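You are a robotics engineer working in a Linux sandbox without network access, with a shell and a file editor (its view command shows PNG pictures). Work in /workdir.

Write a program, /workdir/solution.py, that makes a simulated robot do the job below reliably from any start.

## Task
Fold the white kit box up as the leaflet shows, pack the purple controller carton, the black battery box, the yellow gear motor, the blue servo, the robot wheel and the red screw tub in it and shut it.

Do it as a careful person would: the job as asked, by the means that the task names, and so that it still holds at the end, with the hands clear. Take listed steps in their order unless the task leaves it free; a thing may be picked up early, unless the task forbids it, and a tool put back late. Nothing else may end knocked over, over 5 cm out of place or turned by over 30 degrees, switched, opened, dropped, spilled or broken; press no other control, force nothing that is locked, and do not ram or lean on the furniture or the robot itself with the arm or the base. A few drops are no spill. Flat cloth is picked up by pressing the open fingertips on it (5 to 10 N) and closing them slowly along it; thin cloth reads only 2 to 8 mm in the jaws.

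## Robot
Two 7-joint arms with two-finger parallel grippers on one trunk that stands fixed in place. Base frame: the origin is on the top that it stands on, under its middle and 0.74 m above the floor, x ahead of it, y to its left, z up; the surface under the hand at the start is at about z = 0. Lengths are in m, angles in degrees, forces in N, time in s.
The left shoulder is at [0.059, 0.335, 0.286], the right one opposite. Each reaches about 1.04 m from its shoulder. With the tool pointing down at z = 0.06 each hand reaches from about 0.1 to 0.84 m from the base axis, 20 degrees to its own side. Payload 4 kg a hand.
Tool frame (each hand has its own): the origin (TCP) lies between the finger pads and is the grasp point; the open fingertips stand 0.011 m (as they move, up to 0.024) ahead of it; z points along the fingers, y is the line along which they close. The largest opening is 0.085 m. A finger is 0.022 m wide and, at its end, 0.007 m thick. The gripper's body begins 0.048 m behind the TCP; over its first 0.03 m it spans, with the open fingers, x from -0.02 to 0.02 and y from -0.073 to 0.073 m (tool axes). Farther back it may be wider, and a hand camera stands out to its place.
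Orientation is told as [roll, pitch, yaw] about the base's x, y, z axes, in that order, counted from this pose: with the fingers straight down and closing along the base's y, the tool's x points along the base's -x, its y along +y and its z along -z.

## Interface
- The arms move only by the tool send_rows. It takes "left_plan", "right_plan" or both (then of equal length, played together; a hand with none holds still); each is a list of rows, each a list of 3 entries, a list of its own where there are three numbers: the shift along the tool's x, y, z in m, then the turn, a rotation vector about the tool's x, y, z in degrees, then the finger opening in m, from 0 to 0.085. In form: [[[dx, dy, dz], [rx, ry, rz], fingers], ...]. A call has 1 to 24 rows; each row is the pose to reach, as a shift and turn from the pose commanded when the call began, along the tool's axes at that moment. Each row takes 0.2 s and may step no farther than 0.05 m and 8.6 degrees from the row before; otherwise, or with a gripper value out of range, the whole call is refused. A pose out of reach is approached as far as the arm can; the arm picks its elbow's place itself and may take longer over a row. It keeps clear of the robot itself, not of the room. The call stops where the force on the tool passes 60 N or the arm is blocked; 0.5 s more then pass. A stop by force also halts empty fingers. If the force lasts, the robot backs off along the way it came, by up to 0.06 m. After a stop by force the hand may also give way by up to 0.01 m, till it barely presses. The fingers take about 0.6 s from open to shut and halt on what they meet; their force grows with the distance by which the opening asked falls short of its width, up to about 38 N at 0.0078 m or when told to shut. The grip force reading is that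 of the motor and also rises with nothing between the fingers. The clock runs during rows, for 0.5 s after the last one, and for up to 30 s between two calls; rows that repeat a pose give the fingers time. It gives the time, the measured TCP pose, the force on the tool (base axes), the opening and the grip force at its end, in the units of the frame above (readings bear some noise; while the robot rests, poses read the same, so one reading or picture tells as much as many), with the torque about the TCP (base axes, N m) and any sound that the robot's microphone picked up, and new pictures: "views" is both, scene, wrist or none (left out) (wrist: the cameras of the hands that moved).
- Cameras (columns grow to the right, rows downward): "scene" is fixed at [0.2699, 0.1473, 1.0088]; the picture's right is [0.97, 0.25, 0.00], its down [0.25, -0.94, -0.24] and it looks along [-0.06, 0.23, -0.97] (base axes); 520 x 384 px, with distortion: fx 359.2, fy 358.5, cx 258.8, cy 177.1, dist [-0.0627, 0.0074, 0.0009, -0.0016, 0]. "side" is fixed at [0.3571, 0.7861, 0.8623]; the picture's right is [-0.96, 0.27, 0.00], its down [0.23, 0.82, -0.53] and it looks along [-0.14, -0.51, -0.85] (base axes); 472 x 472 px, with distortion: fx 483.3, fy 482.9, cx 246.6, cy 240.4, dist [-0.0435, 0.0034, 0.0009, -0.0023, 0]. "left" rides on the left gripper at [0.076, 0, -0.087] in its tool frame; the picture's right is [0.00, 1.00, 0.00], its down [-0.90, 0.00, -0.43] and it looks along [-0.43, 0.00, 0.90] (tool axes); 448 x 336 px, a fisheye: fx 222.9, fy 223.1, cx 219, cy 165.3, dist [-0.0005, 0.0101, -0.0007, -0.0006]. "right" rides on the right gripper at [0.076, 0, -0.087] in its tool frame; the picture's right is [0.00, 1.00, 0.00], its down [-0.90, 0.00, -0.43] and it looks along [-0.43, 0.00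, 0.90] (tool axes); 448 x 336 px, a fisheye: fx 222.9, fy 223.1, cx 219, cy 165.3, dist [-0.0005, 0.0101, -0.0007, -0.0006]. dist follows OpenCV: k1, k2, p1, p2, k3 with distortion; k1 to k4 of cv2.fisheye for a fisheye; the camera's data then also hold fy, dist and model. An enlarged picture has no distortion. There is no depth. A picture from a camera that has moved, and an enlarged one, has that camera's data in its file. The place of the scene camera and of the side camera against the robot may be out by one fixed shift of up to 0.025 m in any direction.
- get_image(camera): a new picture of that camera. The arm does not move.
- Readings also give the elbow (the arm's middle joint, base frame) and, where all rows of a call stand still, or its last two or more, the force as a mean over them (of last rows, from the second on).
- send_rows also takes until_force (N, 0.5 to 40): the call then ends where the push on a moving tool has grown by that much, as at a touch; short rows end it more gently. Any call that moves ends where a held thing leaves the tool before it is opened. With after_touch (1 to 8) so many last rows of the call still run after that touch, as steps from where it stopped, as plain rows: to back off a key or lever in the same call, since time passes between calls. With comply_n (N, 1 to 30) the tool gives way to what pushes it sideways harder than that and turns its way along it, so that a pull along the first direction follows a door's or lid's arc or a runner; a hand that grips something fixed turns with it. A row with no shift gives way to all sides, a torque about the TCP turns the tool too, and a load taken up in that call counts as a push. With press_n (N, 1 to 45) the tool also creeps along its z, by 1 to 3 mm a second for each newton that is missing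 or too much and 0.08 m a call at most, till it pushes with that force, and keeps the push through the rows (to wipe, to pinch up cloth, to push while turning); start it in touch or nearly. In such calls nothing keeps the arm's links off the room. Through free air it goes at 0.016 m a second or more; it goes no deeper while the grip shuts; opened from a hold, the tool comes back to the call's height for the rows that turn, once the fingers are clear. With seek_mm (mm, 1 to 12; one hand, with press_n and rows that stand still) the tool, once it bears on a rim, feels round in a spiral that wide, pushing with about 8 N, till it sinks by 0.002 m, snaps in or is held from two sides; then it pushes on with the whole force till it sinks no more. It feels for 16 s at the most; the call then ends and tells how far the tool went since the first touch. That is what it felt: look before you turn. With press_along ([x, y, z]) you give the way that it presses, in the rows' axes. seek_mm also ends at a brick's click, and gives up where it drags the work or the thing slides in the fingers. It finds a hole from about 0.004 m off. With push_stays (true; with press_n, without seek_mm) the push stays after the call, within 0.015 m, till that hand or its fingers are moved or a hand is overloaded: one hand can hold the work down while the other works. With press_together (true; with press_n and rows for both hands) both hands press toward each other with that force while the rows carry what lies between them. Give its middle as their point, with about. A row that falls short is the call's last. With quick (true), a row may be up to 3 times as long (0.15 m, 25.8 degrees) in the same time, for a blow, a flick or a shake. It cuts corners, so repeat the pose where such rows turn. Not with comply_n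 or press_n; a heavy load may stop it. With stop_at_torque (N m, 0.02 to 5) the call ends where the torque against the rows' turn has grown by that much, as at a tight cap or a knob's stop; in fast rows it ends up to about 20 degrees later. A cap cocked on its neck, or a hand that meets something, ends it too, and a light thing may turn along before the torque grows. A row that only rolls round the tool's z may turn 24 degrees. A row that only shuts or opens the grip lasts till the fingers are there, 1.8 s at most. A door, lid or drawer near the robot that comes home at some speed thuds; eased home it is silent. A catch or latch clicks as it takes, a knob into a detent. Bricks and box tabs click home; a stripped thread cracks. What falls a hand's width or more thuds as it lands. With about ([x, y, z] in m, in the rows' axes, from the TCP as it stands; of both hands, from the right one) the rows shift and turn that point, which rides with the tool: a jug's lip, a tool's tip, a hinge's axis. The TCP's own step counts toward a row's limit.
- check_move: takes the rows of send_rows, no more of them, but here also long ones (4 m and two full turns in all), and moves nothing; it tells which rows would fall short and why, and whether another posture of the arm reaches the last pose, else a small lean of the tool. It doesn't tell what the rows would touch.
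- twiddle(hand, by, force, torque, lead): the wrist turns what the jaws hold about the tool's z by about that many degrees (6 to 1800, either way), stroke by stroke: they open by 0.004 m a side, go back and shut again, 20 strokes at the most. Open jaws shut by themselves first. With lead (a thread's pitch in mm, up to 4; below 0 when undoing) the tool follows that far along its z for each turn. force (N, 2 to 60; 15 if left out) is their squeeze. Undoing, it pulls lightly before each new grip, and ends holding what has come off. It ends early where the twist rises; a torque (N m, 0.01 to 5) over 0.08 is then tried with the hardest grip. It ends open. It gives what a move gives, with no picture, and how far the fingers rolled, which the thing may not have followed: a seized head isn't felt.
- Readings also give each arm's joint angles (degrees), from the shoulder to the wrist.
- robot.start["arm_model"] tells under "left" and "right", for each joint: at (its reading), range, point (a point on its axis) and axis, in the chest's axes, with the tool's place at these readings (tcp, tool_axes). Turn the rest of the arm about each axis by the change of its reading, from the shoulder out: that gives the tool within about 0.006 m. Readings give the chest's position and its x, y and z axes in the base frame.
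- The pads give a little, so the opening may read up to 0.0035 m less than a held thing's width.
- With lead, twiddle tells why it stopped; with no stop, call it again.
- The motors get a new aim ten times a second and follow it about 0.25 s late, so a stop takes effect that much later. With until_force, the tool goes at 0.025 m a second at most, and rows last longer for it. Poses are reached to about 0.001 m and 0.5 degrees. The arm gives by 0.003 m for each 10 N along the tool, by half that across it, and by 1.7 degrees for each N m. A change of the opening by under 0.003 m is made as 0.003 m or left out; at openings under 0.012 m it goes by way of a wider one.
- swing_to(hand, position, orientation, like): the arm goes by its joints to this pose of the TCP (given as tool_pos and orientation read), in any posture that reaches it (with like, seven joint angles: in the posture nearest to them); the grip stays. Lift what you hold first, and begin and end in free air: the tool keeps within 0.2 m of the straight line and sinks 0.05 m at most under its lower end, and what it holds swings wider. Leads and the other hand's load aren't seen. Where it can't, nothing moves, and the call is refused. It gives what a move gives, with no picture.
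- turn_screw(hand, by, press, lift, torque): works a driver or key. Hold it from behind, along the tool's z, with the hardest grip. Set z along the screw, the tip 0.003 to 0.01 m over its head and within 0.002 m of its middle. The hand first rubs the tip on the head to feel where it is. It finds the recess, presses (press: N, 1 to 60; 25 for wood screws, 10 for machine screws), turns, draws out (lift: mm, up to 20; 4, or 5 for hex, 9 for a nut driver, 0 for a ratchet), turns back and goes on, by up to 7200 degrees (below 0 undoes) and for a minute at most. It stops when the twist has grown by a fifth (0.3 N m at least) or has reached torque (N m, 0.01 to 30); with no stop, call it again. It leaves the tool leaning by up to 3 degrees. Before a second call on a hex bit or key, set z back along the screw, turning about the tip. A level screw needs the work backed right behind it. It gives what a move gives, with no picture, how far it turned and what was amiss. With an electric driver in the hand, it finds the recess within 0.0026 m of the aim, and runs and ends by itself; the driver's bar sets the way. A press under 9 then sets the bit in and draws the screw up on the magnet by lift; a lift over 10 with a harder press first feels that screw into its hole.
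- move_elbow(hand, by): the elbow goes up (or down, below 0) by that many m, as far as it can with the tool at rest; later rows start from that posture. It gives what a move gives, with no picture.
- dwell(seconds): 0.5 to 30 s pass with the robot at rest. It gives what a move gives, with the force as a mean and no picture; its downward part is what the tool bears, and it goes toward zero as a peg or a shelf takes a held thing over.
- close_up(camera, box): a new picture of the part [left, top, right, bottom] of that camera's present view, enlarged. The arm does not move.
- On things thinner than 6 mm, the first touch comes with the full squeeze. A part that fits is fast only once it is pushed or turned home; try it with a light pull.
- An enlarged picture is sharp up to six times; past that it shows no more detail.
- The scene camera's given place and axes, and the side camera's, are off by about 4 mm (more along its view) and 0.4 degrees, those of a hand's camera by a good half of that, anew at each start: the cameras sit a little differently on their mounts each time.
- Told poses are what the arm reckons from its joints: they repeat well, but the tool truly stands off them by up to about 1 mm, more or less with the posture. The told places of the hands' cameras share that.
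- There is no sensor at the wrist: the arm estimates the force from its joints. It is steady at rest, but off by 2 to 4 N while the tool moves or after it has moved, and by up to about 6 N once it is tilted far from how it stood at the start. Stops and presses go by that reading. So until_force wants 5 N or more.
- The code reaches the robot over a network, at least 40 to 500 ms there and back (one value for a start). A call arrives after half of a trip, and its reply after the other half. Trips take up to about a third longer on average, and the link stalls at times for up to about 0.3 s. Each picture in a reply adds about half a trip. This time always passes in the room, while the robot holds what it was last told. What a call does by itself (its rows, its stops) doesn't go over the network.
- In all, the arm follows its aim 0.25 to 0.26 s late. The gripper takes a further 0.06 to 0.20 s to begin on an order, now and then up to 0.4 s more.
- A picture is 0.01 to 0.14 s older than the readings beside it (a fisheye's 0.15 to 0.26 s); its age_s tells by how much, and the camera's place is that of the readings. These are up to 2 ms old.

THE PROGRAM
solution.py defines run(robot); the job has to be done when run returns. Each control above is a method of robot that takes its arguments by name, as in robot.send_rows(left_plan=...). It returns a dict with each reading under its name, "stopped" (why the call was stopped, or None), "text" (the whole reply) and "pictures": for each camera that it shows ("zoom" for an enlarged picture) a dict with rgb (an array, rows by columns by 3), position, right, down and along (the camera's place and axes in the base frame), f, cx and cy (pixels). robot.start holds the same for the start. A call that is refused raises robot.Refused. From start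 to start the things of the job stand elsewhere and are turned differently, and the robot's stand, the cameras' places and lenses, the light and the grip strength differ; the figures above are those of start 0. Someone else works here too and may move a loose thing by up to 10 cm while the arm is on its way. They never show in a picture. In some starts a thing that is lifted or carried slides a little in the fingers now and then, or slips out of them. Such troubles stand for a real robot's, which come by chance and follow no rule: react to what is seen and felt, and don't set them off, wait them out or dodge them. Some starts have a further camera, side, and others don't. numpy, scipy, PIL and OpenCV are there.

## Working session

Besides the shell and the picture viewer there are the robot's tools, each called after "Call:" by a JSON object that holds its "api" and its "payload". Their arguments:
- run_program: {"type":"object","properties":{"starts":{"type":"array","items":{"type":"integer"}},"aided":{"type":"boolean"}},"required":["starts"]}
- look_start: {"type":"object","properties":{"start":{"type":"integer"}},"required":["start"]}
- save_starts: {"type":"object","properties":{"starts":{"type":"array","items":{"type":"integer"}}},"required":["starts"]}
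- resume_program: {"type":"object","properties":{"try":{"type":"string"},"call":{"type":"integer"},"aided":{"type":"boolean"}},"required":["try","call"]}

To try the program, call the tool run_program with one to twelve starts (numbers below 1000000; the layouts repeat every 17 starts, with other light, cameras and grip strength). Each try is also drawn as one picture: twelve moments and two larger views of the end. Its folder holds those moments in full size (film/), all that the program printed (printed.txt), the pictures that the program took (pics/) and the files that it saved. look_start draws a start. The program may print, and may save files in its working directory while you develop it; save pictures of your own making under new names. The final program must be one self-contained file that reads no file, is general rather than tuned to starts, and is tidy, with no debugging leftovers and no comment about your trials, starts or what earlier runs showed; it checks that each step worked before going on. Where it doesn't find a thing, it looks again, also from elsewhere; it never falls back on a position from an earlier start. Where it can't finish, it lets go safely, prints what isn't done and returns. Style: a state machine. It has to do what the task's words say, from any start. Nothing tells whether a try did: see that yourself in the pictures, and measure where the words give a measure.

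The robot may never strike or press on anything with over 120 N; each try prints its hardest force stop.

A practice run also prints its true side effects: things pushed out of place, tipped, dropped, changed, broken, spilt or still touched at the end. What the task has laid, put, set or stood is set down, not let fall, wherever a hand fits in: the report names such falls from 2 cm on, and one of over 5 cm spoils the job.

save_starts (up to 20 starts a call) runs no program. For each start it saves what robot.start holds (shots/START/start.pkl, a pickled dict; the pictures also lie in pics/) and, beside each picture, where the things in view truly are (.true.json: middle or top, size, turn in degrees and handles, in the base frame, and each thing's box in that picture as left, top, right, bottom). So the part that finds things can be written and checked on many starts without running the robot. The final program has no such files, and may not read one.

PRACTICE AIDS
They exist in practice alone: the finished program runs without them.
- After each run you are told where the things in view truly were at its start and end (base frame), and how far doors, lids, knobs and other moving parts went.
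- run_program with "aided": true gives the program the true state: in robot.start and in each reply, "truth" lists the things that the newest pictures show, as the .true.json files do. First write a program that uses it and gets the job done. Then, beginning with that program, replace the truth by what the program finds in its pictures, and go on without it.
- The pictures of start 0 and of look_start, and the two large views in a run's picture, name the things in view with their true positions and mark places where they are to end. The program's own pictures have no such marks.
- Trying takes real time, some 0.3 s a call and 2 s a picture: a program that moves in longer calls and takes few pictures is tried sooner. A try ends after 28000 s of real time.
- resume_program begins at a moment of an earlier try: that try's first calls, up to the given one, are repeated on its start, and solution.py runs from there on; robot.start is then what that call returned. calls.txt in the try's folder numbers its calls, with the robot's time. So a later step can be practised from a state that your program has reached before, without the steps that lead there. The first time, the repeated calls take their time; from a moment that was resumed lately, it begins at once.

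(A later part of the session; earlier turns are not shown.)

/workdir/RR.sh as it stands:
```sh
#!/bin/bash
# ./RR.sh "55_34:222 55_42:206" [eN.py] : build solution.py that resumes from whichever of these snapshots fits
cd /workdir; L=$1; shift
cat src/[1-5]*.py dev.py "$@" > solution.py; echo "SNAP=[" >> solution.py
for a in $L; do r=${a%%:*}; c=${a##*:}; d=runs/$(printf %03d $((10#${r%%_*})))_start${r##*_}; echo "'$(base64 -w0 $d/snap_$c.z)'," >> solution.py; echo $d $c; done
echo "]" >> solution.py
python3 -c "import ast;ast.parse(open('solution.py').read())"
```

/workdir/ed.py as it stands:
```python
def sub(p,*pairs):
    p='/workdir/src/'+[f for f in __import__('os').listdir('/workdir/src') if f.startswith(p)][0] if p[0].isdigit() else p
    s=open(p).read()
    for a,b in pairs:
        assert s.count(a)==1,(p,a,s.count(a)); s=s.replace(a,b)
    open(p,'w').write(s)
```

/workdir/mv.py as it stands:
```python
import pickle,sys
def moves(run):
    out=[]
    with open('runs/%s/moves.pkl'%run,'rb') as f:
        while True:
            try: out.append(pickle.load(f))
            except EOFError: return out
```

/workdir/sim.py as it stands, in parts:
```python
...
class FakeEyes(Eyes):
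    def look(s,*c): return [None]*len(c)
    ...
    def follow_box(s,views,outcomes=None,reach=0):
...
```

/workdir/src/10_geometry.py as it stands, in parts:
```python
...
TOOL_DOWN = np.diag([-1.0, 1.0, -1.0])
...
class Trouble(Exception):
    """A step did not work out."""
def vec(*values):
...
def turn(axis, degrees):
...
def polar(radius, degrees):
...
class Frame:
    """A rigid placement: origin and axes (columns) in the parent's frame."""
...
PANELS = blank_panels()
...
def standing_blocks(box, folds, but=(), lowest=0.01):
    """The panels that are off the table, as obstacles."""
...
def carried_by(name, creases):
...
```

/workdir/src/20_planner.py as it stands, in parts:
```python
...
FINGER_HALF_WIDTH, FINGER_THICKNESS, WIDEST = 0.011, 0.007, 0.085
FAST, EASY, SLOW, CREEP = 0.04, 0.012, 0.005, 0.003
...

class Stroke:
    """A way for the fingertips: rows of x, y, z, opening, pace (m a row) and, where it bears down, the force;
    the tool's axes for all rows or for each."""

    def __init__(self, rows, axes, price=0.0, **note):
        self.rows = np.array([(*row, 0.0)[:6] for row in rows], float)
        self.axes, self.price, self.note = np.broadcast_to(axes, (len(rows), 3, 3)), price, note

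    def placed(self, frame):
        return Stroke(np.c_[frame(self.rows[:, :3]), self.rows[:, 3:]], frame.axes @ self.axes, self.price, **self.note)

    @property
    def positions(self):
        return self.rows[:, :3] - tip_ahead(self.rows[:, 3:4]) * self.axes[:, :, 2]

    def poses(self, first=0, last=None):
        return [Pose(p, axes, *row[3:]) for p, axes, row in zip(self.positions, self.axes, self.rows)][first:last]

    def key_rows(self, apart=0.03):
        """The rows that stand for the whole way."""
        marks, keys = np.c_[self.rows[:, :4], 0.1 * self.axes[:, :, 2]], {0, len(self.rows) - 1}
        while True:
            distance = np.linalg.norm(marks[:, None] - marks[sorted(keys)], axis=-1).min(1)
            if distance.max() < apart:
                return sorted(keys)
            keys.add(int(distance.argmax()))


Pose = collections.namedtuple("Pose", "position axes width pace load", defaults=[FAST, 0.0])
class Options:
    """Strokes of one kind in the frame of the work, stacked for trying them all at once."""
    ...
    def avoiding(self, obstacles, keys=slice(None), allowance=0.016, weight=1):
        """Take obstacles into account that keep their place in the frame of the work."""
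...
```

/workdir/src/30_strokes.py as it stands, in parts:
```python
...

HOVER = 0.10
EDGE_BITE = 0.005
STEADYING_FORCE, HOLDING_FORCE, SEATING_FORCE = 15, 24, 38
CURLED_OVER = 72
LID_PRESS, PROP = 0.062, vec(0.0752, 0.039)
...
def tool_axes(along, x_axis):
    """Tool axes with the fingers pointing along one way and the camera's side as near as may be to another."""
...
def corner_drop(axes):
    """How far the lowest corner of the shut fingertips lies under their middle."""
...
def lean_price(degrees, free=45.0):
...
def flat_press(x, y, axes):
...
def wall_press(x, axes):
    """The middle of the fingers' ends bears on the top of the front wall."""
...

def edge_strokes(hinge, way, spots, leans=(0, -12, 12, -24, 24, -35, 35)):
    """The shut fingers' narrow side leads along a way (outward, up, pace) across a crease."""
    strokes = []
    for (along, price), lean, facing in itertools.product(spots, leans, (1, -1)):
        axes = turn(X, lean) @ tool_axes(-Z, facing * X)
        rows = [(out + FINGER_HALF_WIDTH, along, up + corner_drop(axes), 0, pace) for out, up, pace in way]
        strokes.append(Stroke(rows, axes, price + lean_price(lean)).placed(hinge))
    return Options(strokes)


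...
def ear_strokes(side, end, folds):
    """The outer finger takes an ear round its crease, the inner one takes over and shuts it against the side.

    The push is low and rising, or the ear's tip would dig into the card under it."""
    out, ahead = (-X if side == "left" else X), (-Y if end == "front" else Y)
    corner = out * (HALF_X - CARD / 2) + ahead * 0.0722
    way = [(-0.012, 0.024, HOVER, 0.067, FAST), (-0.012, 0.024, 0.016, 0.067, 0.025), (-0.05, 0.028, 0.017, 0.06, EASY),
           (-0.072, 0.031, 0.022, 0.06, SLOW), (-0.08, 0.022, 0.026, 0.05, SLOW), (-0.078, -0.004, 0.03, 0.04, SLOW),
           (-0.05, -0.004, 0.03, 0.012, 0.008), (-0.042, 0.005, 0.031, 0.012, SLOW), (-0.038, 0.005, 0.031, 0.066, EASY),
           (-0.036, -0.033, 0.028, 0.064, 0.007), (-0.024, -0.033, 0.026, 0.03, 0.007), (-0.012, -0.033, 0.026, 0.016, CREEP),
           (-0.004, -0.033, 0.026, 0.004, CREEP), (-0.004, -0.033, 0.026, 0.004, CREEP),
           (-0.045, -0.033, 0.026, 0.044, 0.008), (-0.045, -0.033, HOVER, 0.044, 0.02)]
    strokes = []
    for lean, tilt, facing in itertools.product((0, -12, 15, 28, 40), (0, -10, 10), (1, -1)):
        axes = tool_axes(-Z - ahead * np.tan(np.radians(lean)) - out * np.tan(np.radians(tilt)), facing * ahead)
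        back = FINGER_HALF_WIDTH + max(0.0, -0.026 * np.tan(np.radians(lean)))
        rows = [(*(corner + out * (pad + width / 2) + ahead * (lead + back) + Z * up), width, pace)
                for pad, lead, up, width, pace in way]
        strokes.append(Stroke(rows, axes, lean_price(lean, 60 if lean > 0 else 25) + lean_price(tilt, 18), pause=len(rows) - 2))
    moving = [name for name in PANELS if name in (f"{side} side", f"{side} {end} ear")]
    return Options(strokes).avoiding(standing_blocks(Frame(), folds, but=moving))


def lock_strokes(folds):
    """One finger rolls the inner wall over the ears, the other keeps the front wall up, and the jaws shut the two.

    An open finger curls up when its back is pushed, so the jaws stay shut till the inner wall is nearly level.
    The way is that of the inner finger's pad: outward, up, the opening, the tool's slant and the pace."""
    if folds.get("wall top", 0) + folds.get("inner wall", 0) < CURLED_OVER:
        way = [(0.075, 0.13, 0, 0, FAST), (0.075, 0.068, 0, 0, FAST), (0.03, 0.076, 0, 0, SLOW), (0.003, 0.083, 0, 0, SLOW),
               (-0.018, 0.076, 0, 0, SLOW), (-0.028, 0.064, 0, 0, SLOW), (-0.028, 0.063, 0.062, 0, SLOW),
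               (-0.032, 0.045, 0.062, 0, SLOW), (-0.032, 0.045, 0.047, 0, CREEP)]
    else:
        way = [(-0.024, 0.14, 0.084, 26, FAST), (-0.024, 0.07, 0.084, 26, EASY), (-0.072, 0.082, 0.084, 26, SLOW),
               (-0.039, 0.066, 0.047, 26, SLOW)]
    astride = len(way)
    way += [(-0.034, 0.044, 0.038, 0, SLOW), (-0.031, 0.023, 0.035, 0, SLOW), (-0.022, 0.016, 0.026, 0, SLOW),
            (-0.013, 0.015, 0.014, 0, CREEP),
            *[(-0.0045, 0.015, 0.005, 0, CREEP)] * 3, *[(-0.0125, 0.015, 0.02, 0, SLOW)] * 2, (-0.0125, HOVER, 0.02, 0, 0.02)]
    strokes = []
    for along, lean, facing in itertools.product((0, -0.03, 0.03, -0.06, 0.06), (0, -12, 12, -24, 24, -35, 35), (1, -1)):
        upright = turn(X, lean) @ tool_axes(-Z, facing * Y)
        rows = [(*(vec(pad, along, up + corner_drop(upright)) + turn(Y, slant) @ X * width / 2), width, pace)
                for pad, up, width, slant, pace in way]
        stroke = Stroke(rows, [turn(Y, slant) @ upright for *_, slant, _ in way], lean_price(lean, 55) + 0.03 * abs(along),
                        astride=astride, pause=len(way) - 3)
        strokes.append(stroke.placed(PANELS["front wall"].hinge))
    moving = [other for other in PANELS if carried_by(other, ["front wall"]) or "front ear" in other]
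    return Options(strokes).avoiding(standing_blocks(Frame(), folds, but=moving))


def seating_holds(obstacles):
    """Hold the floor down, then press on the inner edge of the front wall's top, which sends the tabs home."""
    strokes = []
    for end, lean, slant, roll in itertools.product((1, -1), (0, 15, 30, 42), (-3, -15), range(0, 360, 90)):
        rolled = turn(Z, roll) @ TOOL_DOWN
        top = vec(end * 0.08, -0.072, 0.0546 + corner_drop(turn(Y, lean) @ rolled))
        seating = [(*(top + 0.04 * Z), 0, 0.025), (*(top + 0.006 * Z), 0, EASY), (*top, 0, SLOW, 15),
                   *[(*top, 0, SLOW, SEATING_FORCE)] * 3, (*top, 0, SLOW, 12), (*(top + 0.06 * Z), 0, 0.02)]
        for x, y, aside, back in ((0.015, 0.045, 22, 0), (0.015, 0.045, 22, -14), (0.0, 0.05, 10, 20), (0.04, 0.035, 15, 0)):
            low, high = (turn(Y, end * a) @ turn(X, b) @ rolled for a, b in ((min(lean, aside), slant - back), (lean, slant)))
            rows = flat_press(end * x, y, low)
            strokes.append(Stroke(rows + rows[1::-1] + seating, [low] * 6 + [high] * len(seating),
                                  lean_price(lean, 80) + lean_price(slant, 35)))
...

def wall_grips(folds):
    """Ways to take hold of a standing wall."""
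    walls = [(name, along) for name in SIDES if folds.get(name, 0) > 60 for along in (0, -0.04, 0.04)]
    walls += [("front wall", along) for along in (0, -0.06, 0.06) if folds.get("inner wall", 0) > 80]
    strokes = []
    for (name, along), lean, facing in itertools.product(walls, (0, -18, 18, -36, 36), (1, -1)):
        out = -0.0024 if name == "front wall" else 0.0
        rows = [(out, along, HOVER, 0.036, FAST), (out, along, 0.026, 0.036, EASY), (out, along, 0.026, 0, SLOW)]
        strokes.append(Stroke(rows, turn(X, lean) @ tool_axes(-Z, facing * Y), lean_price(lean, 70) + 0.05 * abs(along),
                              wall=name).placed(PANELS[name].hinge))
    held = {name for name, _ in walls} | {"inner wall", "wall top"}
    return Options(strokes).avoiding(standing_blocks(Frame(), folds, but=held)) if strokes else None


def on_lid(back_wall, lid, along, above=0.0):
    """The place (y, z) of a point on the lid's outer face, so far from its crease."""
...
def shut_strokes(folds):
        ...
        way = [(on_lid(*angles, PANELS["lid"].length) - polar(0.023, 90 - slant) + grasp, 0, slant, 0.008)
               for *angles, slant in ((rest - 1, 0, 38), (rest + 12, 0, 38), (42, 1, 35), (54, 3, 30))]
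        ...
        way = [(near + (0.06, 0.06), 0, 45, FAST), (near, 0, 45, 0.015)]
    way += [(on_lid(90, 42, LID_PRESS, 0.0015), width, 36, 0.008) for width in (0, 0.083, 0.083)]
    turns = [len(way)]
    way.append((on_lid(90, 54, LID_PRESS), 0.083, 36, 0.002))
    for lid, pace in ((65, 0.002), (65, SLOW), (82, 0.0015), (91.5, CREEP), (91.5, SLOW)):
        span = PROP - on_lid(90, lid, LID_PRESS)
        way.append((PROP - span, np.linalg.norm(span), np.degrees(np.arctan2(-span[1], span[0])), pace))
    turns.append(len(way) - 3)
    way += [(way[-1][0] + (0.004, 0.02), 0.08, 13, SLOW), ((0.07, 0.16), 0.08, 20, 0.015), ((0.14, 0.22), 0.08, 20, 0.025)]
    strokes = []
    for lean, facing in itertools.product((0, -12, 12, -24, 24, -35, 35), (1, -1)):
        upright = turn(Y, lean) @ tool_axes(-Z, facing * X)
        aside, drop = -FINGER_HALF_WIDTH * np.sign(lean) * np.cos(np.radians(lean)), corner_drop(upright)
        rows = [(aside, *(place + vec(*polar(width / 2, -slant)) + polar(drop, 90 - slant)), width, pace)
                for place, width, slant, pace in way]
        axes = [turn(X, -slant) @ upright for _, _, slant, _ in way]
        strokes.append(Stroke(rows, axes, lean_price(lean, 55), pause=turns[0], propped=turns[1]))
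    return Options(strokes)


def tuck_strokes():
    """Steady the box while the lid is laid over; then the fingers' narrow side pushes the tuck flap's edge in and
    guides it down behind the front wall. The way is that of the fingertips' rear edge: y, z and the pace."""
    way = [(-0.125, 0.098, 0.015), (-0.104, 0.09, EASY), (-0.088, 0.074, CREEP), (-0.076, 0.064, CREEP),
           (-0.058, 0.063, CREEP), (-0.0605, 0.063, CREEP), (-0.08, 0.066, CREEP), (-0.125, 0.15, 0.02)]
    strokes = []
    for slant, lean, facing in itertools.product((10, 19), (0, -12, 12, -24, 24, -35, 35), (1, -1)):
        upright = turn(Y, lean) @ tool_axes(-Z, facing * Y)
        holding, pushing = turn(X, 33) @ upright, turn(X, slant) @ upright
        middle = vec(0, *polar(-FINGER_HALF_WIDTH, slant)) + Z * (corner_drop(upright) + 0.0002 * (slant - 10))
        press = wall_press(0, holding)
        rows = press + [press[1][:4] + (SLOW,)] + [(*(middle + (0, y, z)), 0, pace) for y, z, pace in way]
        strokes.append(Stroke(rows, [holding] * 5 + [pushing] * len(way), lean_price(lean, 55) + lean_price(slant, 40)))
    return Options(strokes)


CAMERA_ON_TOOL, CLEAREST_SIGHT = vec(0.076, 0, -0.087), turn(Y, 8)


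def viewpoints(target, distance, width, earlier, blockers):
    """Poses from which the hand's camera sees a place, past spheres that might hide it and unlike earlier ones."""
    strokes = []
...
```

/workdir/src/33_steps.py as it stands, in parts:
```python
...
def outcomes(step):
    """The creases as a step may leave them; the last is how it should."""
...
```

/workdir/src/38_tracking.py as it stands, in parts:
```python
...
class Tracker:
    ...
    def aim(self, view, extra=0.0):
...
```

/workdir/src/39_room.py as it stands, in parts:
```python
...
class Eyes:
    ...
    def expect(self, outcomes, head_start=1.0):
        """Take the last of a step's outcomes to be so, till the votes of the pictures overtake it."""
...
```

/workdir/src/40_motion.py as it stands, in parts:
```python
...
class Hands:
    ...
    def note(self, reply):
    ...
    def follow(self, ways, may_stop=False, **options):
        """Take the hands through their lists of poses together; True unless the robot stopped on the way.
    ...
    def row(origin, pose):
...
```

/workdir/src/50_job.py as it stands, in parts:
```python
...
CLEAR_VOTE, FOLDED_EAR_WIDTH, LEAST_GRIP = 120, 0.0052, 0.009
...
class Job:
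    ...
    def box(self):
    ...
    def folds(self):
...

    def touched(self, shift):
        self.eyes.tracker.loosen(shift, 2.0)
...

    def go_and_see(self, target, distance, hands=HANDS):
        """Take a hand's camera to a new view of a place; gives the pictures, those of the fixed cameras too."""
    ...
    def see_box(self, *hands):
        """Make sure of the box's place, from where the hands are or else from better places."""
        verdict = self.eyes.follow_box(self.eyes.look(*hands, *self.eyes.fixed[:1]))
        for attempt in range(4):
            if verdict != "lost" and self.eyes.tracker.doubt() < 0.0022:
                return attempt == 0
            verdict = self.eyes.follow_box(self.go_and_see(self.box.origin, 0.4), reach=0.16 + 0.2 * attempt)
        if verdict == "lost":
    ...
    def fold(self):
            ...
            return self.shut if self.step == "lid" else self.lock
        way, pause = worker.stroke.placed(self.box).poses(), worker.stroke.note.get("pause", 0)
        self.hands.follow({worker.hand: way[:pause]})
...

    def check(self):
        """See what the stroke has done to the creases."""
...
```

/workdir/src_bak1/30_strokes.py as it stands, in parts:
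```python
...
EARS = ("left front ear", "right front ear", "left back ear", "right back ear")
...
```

```bash
cd /workdir && python3 - <<'E'
from ed import sub
sub('20',("""    the tool's axes for all rows or for each.\"\"\"
""","""    the tool's axes for all rows or for each; in the note, among other things, the slices of its named parts.\"\"\"
"""),
("""    def poses(self, first=0, last=None):
        return [Pose(p, axes, *row[3:]) for p, axes, row in zip(self.positions, self.axes, self.rows)][first:last]
""","""    def poses(self, *parts):
        poses = [Pose(p, axes, *row[3:]) for p, axes, row in zip(self.positions, self.axes, self.rows)]
        return [pose for part in parts for pose in poses[self.note[part]]] if parts else poses
"""),
("""class Stroke:
""","""def in_parts(**parts):
    \"\"\"The rows of named parts in one list, and each part's slice of it.\"\"\"
    ends = dict(zip(parts, itertools.accumulate(map(len, parts.values()))))
    return sum(parts.values(), []), {name: slice(ends[name] - len(rows), ends[name]) for name, rows in parts.items()}


class Stroke:
"""))
s=open('src/30_strokes.py').read()
def between(a,b): return s[s.index(a):s.index(b)]
sub('30',
(between("def lock_strokes","def wall_grips"),'''def lock_strokes(folds):
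    """One finger rolls the inner wall over the ears, the other keeps the front wall up, and the jaws shut the two.

    An open finger curls up when its back is pushed, so the jaws stay shut till the inner wall is nearly level.
    The way is that of the inner finger's pad: outward, up, the opening, the tool's slant and the pace."""
    if folds.get("wall top", 0) + folds.get("inner wall", 0) < CURLED_OVER:
        straddle = [(0.075, 0.13, 0, 0, FAST), (0.075, 0.068, 0, 0, FAST), (0.03, 0.076, 0, 0, SLOW),
                    (0.003, 0.083, 0, 0, SLOW), (-0.018, 0.076, 0, 0, SLOW), (-0.028, 0.064, 0, 0, SLOW),
                    (-0.028, 0.063, 0.062, 0, SLOW), (-0.032, 0.045, 0.062, 0, SLOW), (-0.032, 0.045, 0.047, 0, CREEP)]
    else:
        straddle = [(-0.024, 0.14, 0.084, 26, FAST), (-0.024, 0.07, 0.084, 26, EASY), (-0.072, 0.082, 0.084, 26, SLOW),
                    (-0.039, 0.066, 0.047, 26, SLOW)]
    way, parts = in_parts(
        straddle=straddle,
        tuck=[(-0.034, 0.044, 0.038, 0, SLOW), (-0.031, 0.023, 0.035, 0, SLOW), (-0.022, 0.013, 0.026, 0, SLOW),
              (-0.015, 0.009, 0.018, 0, CREEP)],
        squeeze=[(-0.002, 0.009, 0, 0, SLOW)] * 4, ease=[(-0.0045, 0.009, 0.005, 0, FAST)],
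        release=[(-0.0125, 0.009, 0.02, 0, SLOW)] * 2, leave=[(-0.0125, HOVER, 0.02, 0, 0.02)])
    strokes = []
    for along, lean, facing in itertools.product((0, -0.03, 0.03, -0.06, 0.06), LEANS, (1, -1)):
        upright = turn(X, lean) @ tool_axes(-Z, facing * Y)
        rows = [(*(vec(pad, along, up + corner_drop(upright)) + turn(Y, slant) @ X * width / 2), width, pace)
                for pad, up, width, slant, pace in way]
        axes = [turn(Y, slant) @ upright for *_, slant, _ in way]
        stroke = Stroke(rows, axes, lean_price(lean, 55) + 0.03 * abs(along), **parts)
        strokes.append(stroke.placed(PANELS["front wall"].hinge))
    moving = [other for other in PANELS if carried_by(other, ["front wall"]) or "front ear" in other]
    return Options(strokes).avoiding(standing_blocks(Frame(), folds, but=moving))


def seating_holds(obstacles):
    """Hold the floor down, then press on the inner edge of the front wall's top, which sends the tabs home."""
    strokes = []
    for end, lean, slant, roll in itertools.product((1, -1), (0, 15, 30, 42), (-3, -15), range(0, 360, 90)):
        rolled = turn(Z, roll) @ TOOL_DOWN
        top = vec(end * 0.08, -0.072, 0.0546 + corner_drop(turn(Y, lean) @ rolled))
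        for x, y, aside, back in ((0.015, 0.045, 22, 0), (0.015, 0.045, 22, -14), (0, 0.05, 10, 20), (0.04, 0.035, 15, 0)):
            low = turn(Y, end * min(lean, aside)) @ turn(X, slant - back) @ rolled
            high = turn(Y, end * lean) @ turn(X, slant) @ rolled
            hold = flat_press(end * x, y, low)
            rows, parts = in_parts(
                hold=hold, cross=hold[1::-1] + [(*(top + 0.04 * Z), 0, 0.025)], hover=[(*(top + 0.006 * Z), 0, EASY)],
                touch=[(*top, 0, SLOW, STEADYING_FORCE)], seat=[(*top, 0, SLOW, SEATING_FORCE)] * 3,
                leave=[(*(top + 0.06 * Z), 0, 0.02)])
            axes = [low] * (len(hold) + 2) + [high] * (len(rows) - len(hold) - 2)
            strokes.append(Stroke(rows, axes, lean_price(lean, 80) + lean_price(slant, 35), **parts))
    return Options(strokes).avoiding(obstacles, keys=slice(2))


'''),
("def edge_strokes(hinge, way, spots, leans=(0, -12, 12, -24, 24, -35, 35)):","def edge_strokes(hinge, way, spots):"),
("itertools.product(spots, leans, (1, -1))","itertools.product(spots, LEANS, (1, -1))"),
("HOVER = 0.10\n","HOVER, LEANS = 0.10, (0, -12, 12, -24, 24, -35, 35)\n"),
("""    way = [(-0.012, 0.024, HOVER, 0.067, FAST),"""+between(" (-0.012, 0.024, 0.016, 0.067, 0.025)","    strokes = []\n    for lean, tilt, facing"),
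"""    way, parts = in_parts(
        fold=[(-0.012, 0.024, HOVER, 0.067, FAST), (-0.012, 0.024, 0.016, 0.067, 0.025), (-0.05, 0.028, 0.017, 0.06, EASY),
              (-0.072, 0.031, 0.022, 0.06, SLOW), (-0.08, 0.022, 0.026, 0.05, SLOW), (-0.078, -0.004, 0.03, 0.04, SLOW),
              (-0.05, -0.004, 0.03, 0.012, 0.008), (-0.042, 0.005, 0.031, 0.012, SLOW), (-0.038, 0.005, 0.031, 0.066, EASY),
              (-0.036, -0.033, 0.028, 0.064, 0.007), (-0.024, -0.033, 0.026, 0.03, 0.007),
              (-0.012, -0.033, 0.026, 0.016, CREEP), *[(-0.004, -0.033, 0.026, 0.004, CREEP)] * 2],
        leave=[(-0.045, -0.033, 0.026, 0.044, 0.008), (-0.045, -0.033, HOVER, 0.044, 0.02)])
"""),
("lean_price(tilt, 18), pause=len(rows) - 2))","lean_price(tilt, 18), **parts))"),
(between("""    way += [(on_lid(90, 42, LID_PRESS, 0.0015), width""","CAMERA_ON_TOOL, CLEAREST"),
'''    way += [(on_lid(90, 42, LID_PRESS, 0.0015), width, 36, 0.008) for width in (0, 0.083, 0.083)]

    def propped(lid, pace):
        span = PROP - on_lid(90, lid, LID_PRESS)
        return PROP - span, np.linalg.norm(span), np.degrees(np.arctan2(-span[1], span[0])), pace

    way, parts = in_parts(
        lay_over=way, lower=[(on_lid(90, 54, LID_PRESS), 0.083, 36, 0.002), propped(65, 0.002), propped(65, SLOW)],
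        guide=[propped(82, 0.0015)], press=[propped(91.5, CREEP), propped(91.5, SLOW)],
        leave=[(propped(91.5, 0)[0] + (0.004, 0.02), 0.08, 13, SLOW), ((0.07, 0.16), 0.08, 20, 0.015),
               ((0.14, 0.22), 0.08, 20, 0.025)])
    strokes = []
    for lean, facing in itertools.product(LEANS, (1, -1)):
        upright = turn(Y, lean) @ tool_axes(-Z, facing * X)
        aside, drop = -FINGER_HALF_WIDTH * np.sign(lean) * np.cos(np.radians(lean)), corner_drop(upright)
        rows = [(aside, *(place + vec(*polar(width / 2, -slant)) + polar(drop, 90 - slant)), width, pace)
                for place, width, slant, pace in way]
        strokes.append(Stroke(rows, [turn(X, -slant) @ upright for _, _, slant, _ in way], lean_price(lean, 55), **parts))
    return Options(strokes)


def tuck_strokes():
    """Steady the box while the lid is laid over; then the fingers' narrow side pushes the tuck flap's edge in and
    guides it down behind the front wall. The way is that of the fingertips' rear edge: y, z and the pace."""
    way = [(-0.125, 0.098, 0.015), (-0.104, 0.09, EASY), (-0.088, 0.074, CREEP), (-0.076, 0.064, CREEP),
           (-0.058, 0.063, CREEP), (-0.0605, 0.063, CREEP), (-0.08, 0.066, CREEP), (-0.125, 0.15, 0.02)]
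    strokes = []
    for slant, lean, facing in itertools.product((10, 19), LEANS, (1, -1)):
        upright = turn(Y, lean) @ tool_axes(-Z, facing * Y)
        holding, pushing = turn(X, 33) @ upright, turn(X, slant) @ upright
        middle = vec(0, *polar(-FINGER_HALF_WIDTH, slant)) + Z * (corner_drop(upright) + 0.0002 * (slant - 10))
        hold, tuck = wall_press(0, holding), [(*(middle + (0, y, z)), 0, pace) for y, z, pace in way]
        rows, parts = in_parts(hold=hold, wait=[hold[1][:4] + (SLOW,), tuck[0]], push=tuck[1:5], guide=tuck[5:6],
                               leave=tuck[6:])
        axes = [holding] * (len(hold) + 1) + [pushing] * len(way)
        strokes.append(Stroke(rows, axes, lean_price(lean, 55) + lean_price(slant, 40), **parts))
    return Options(strokes)


'''))
s=open('src/50_job.py').read()
sub('50',
(between("""        way, pause = worker.stroke.placed(self.box).poses(), worker""","    def check(self):"),
'''        if self.step in EARS:
            self.play(worker, "fold")
            self.pinched = self.hands.width(worker.hand)
        self.play(worker, *["leave"] * (self.step in EARS))
        if holder:
            self.hands.follow({holder.hand: press[-2::-1]})
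        return self.check

    def lock(self):
        """While the jaws hold the two walls together, the other hand presses on their top, till both tabs click."""
        hands, (_, worker, holder) = self.hands, self.plan
        for parts, slack in ((["straddle"], 0.006), (["tuck", "squeeze"], 0.02)):
            self.play(worker, *parts)
            if hands.width(worker.hand) > hands.aim[worker.hand].width + slack:
                raise Trouble("the inner wall has not gone down between the jaws")
        self.play(holder, "cross", "hover")
        for attempt in range(3):
            if attempt:
                self.play(holder, "hover")
                self.play(worker, "release", "squeeze")
            self.play(worker, "ease")
            self.play(holder, "touch")
            self.play(holder, "seat", may_stop=True)
            if hands.clicks >= 2:
                break
        for choice, part in ((worker, "release"), (holder, "touch"), (worker, "leave"), (holder, "leave")):
            self.play(choice, part)
        return self.check

    def shut(self):
        """The front hand lets go of the wall and tucks the flap in, while the rear hand brings the lid down."""
        _, rear, front = self.plan
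        for choice, part in ((rear, "lay_over"), (front, "wait"), (rear, "lower"), (front, "push")):
            self.play(choice, part)
        self.hands.follow({choice.hand: choice.stroke.placed(self.box).poses("guide") for choice in (rear, front)})
        self.play(front, "leave")
        self.play(rear, "press", "leave")
        return self.check

'''),
("""    def touched(self, shift):""","""    def play(self, choice, *parts, **options):
        \"\"\"Make a stroke on the box, or some of its parts.\"\"\"
        self.hands.follow({choice.hand: choice.stroke.placed(self.box).poses(*parts)}, **options)

    def touched(self, shift):"""),
("""        self.play(worker, *["leave"] * (self.step in EARS))
""","""            self.play(worker, "leave")
        else:
            self.play(worker)
"""),
("""        verdict = self.eyes.follow_box(self.eyes.look(*hands, *self.eyes.fixed[:1]))
        for attempt""","""        sprung = None
        if "inner wall" in self.todo and self.tries["inner wall"] >= 1:
            sprung = outcomes("inner wall")[1:3] + [{}]
            self.eyes.expect(sprung, CLEAR_VOTE)
        verdict = self.eyes.follow_box(self.eyes.look(*hands, *self.eyes.fixed[:1]), sprung)
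        for attempt"""),
("""self.go_and_see(self.box.origin, 0.4), reach=0.16 + 0.2 * attempt)""","""self.go_and_see(self.box.origin, 0.4), sprung, 0.16 + 0.2 * attempt)"""),
("""        \"\"\"Make sure of the box's place, from where the hands are or else from better places.\"\"\"""",
"""        \"\"\"Make sure of the box's place, from where the hands are or else from better places.

        A front wall that is folded in but not locked may spring out again at any time.\"\"\""""))
E
grep -n "poses(" src/*.py | grep -v "poses()" | cut -c1-160
cat > e23.py <<'E'
def dev_hook(j):
    c=j.check
    def check():
        n=j.unchecked; r=c()
        if n=='inner wall': raise Enough
        return r
    j.check=check
E
./RR.sh "63_83:170" e23.py
```

```text
src/20_planner.py:164:    def poses(self, *parts):
src/50_job.py:56:        self.hands.follow({choice.hand: choice.stroke.placed(self.box).poses(*parts)}, **options)
src/50_job.py:248:        self.hands.follow({choice.hand: choice.stroke.placed(self.box).poses("guide") for choice in (rear, front)})
runs/063_start83 170
```

Call:
{"api": "resume_program", "payload": {"try": "063_start83", "call": 170, "aided": true}}

```text
start 83: the program ran to its end; ended at 384 s after 24 calls; force stops 0; side effects: none; picture: runs/066_start83/film.png
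truly, at the start (base frame, m): white kit box middle [0.321, 0.37, 0.001], turned 144.0 degrees; purple controller carton middle [0.617, 0.6, 0.013], turned -147.0 degrees; white kit box inside top [0.32, 0.369, 0.002], turned 144.0 degrees; black battery box middle [0.542, 0.554, 0.013], turned -150.0 degrees; yellow gear motor middle [0.577, 0.665, 0.014], turned -146.0 degrees; blue servo middle [0.503, 0.617, 0.012], turned -149.0 degrees; robot wheel middle [0.536, 0.729, 0.013], turned -145.0 degrees; red screw tub middle [0.462, 0.683, 0.014], turned -148.0 degrees; box leaflet middle [0.44, 0.11, 0.133], turned -129.0 degrees; white kit box wall top middle [0.398, 0.475, 0.001], turned to -0.0 degrees (shut 90.0, open 0.0); white kit box inner wall middle [0.414, 0.498, 0.001], turned to -0.0 degrees (shut 90.0, open 0.0); white kit box front wall middle [0.381, 0.452, 0.001], turned to -0.0 degrees (shut 90.0, open 0.0); white kit box left lid wing middle [0.298, 0.137, 0.001], turned to 0.0 degrees (shut 90.0, open 0.0); white kit box left front ear middle [0.484, 0.377, 0.001], turned to -0.0 degrees (shut 90.0, open 0.0); white kit box right front ear middle [0.278, 0.527, 0.001], turned to -0.0 degrees (shut 90.0, open 0.0); white kit box left back ear middle [0.365, 0.214, 0.001], turned to 0.0 degrees (shut 90.0, open 0.0)
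truly, at the end (base frame, m): white kit box middle [0.265, 0.45, 0.001], turned 63.0 degrees; purple controller carton middle [0.617, 0.6, 0.013], turned -147.0 degrees; white kit box inside top [0.264, 0.45, 0.002], turned 63.0 degrees; black battery box middle [0.542, 0.554, 0.013], turned -150.0 degrees; yellow gear motor middle [0.577, 0.665, 0.014], turned -146.0 degrees; blue servo middle [0.503, 0.617, 0.012], turned -149.0 degrees; robot wheel middle [0.536, 0.729, 0.013], turned -145.0 degrees; red screw tub middle [0.462, 0.683, 0.014], turned -148.0 degrees; white kit box wall top middle [0.33, 0.417, 0.054], turned to 92.8 degrees (shut 90.0, open 0.0); white kit box right front ear middle [0.362, 0.481, 0.028], turned to 89.6 degrees (shut 90.0, open 0.0); white kit box inner wall middle [0.327, 0.418, 0.028], turned to 86.4 degrees (shut 90.0, open 0.0); white kit box front wall middle [0.332, 0.416, 0.028], turned to 89.5 degrees (shut 90.0, open 0.0); white kit box left side middle [0.22, 0.359, 0.028], turned to 89.5 degrees (shut 90.0, open 0.0); white kit box right side middle [0.311, 0.54, 0.028], turned to 89.5 degrees (shut 90.0, open 0.0); white kit box left back ear middle [0.168, 0.417, 0.028], turned to 91.3 degrees (shut 90.0, open 0.0); white kit box right back ear middle [0.235, 0.547, 0.028], turned to 93.0 degrees (shut 90.0, open 0.0)
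truly, parts that move: white kit box wall top turns from 90 (shut) to 0 (open) degrees: -0 at the start, -0 to 93.1 on the way, 92.8 at the end; white kit box inner wall turns from 90 (shut) to 0 (open) degrees: -0 at the start, -0 to 105 on the way, 86.4 at the end; white kit box front wall turns from 90 (shut) to 0 (open) degrees: -0 at the start, -0 to 90.5 on the way, 89.5 at the end; white kit box left lid wing turns from 90 (shut) to 0 (open) degrees: 0 at the start, 0 to 0 on the way, 0 at the end; white kit box left front ear turns from 90 (shut) to 0 (open) degrees: -0 at the start, -0 to 98.7 on the way, 89.6 at the end; white kit box right front ear turns from 90 (shut) to 0 (open) degrees: -0 at the start, -0 to 92.9 on the way, 89.6 at the end; white kit box left back ear turns from 90 (shut) to 0 (open) degrees: 0 at the start, 0 to 91.4 on the way, 91.3 at the end; white kit box right back ear turns from 90 (shut) to 0 (open) degrees: 93.1 at the start, 93 to 93.1 on the way, 93 at the end
```

```bash
cd /workdir && cut -c1-150 runs/066_start83/log.txt; python3 m1.py 066_start83 180 200 | cut -c1-130; python3 q14.py 066
```

```text
FOLD inner wall t=342 call=170 m13 r z[0.4 0. ] x[0.9 0. ] @[ -60 -105] | l z[-0.3 -0.1] x[-0.  1.] @[15 45]
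     rilesc seen box 265,448,63 d0.6 err -0.8,-2.8,0.2 
     ri seen box 264,448,63 d1.1 err -1.0,-2.1,0.4 
LOCK inner wall t=353 call=178 
   sound click, click
CHECK inner wall t=384 call=190 
     leriscsi seen box 267,448,63 d0.7 err -0.4,-2.9,0.3 wt=85/93 iw=95/86 lfe=98/90
   -> OK fw=91/90 wt=90/93 iw=90/86 pinch None moved 2,0 lfe:98>89 votes [-24798 -13837  -8892      0]
ENOUGH
box [0.2657 0.4475 0.    ] 63.182378623003515 table dist of corners 0.18451851043890943
180 send ['r'] 24  l[15 45  2] w0.0 F[ 3 -1 20] r[-59 -69  49] w54.9 F[ 0 -1  3] gap73 [353, 144]  
181 send ['r'] 3  l[15 45  2] w0.0 F[ 3 -1 20] r[-59 -66  49] w46.9 F[0 0 3] gap72 [353, 145]  
182 send ['r'] 20  l[15 45  2] w0.0 F[ 3 -1 20] r[-59 -70  17] w6.3 F[-2  2  9] gap68 [353, 145]  
183 send ['l'] 13  l[ 81 -70  63] w0.0 F[1 0 0] r[-59 -71  17] w6.3 F[0 2 6] gap48 [366, 145]  
184 send ['r'] 1  l[ 81 -70  63] w0.0 F[1 0 0] r[-60 -71  13] w6.3 F[1 0 2] gap48 [366, 145]  
185 send ['l'] 3  l[ 81 -70  55] w0.0 F[1 0 8] r[-60 -72  12] w6.3 F[1 0 2] gap48 [360, 145]  click, click
186 send ['l'] 5  l[ 80 -70  54] w0.0 F[ 1 -1 31] r[-60 -71  12] w6.3 F[0 1 2] gap47 [359, 145]  
187 send ['r'] 3  l[ 80 -70  54] w0.0 F[ 0  1 30] r[-59 -71  14] w19.9 F[ 1 -1  2] gap46 [359, 145]  
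188 send ['l'] 3  l[ 80 -70  54] w0.0 F[1 0 9] r[-59 -71  14] w19.9 F[ 1 -1  2] gap46 [359, 145]  
189 send ['r'] 5  l[ 80 -70  54] w0.0 F[1 0 9] r[-60 -71 104] w19.9 F[2 1 0] gap76 [359, 141]  
190 send ['l'] 4  l[ 81 -70 117] w0.0 F[ 0 -1  0] r[-60 -71 104] w19.9 F[2 1 0] gap54 [398, 141]  
066_start83 r z[0.4 0. ] [ -60 -105] OK r24:54.9/0 r3:46.9/0 r20:6.3/28 l13:6.3/29 r1:6.3/4 l3:6.3/4**
```

```bash
cd /workdir && ls && wc -l src/*.py && ps aux | grep -c sim.py
```

```text
C.sh
F.sh
L.sh
R.sh
RR.sh
S.sh
base.py
dev.py
devmodel.py
devroom.py
e1.py
e10.py
e11.py
e12.py
e13.py
e14.py
e15.py
e16.py
e17.py
e18.py
e19.py
e2.py
e20.py
e21.py
e22.py
e23.py
e24.py
e25.py
e26.py
e27.py
e2b.py
e3.py
e4.py
e5.py
e6.py
e7.py
e8.py
e9.py
ed.py
geo0.py
ld.py
lib.py
m1.py
m2.py
m3.py
mem.txt
mk.sh
mos.py
mv.py
o1.txt
o2.txt
p1.py
p2.py
pic.py
pics
q1.py
q10.py
q11.py
q12.py
q13.py
q14.py
q2.py
q3.py
q4.py
q5.py
q6.py
q7.py
q8.py
q9.py
rooms
rooms.py
runs
s1.py
s2.py
s3.py
s4.py
sheet.py
shots
sim.py
solution.py
src
src_bak1
src_bak2
src_bak3
src_bak4
src_bak5
src_bak6
src_bak7
src_bak8
start0
t1.py
t2.py
t3.py
t4.py
t5.py
t6.py
t7.py
top.py
v
v1.py
v10.py
v11.py
v12.py
v2.py
v3.py
v4.py
v5.py
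v6.py
v7.py
v8.py
v9.py
   199 src/10_geometry.py
   422 src/20_planner.py
   348 src/30_strokes.py
    82 src/33_steps.py
   192 src/35_placing.py
   284 src/37_pictures.py
   151 src/38_tracking.py
   199 src/39_room.py
   172 src/40_motion.py
   497 src/50_job.py
  2546 total
1
```

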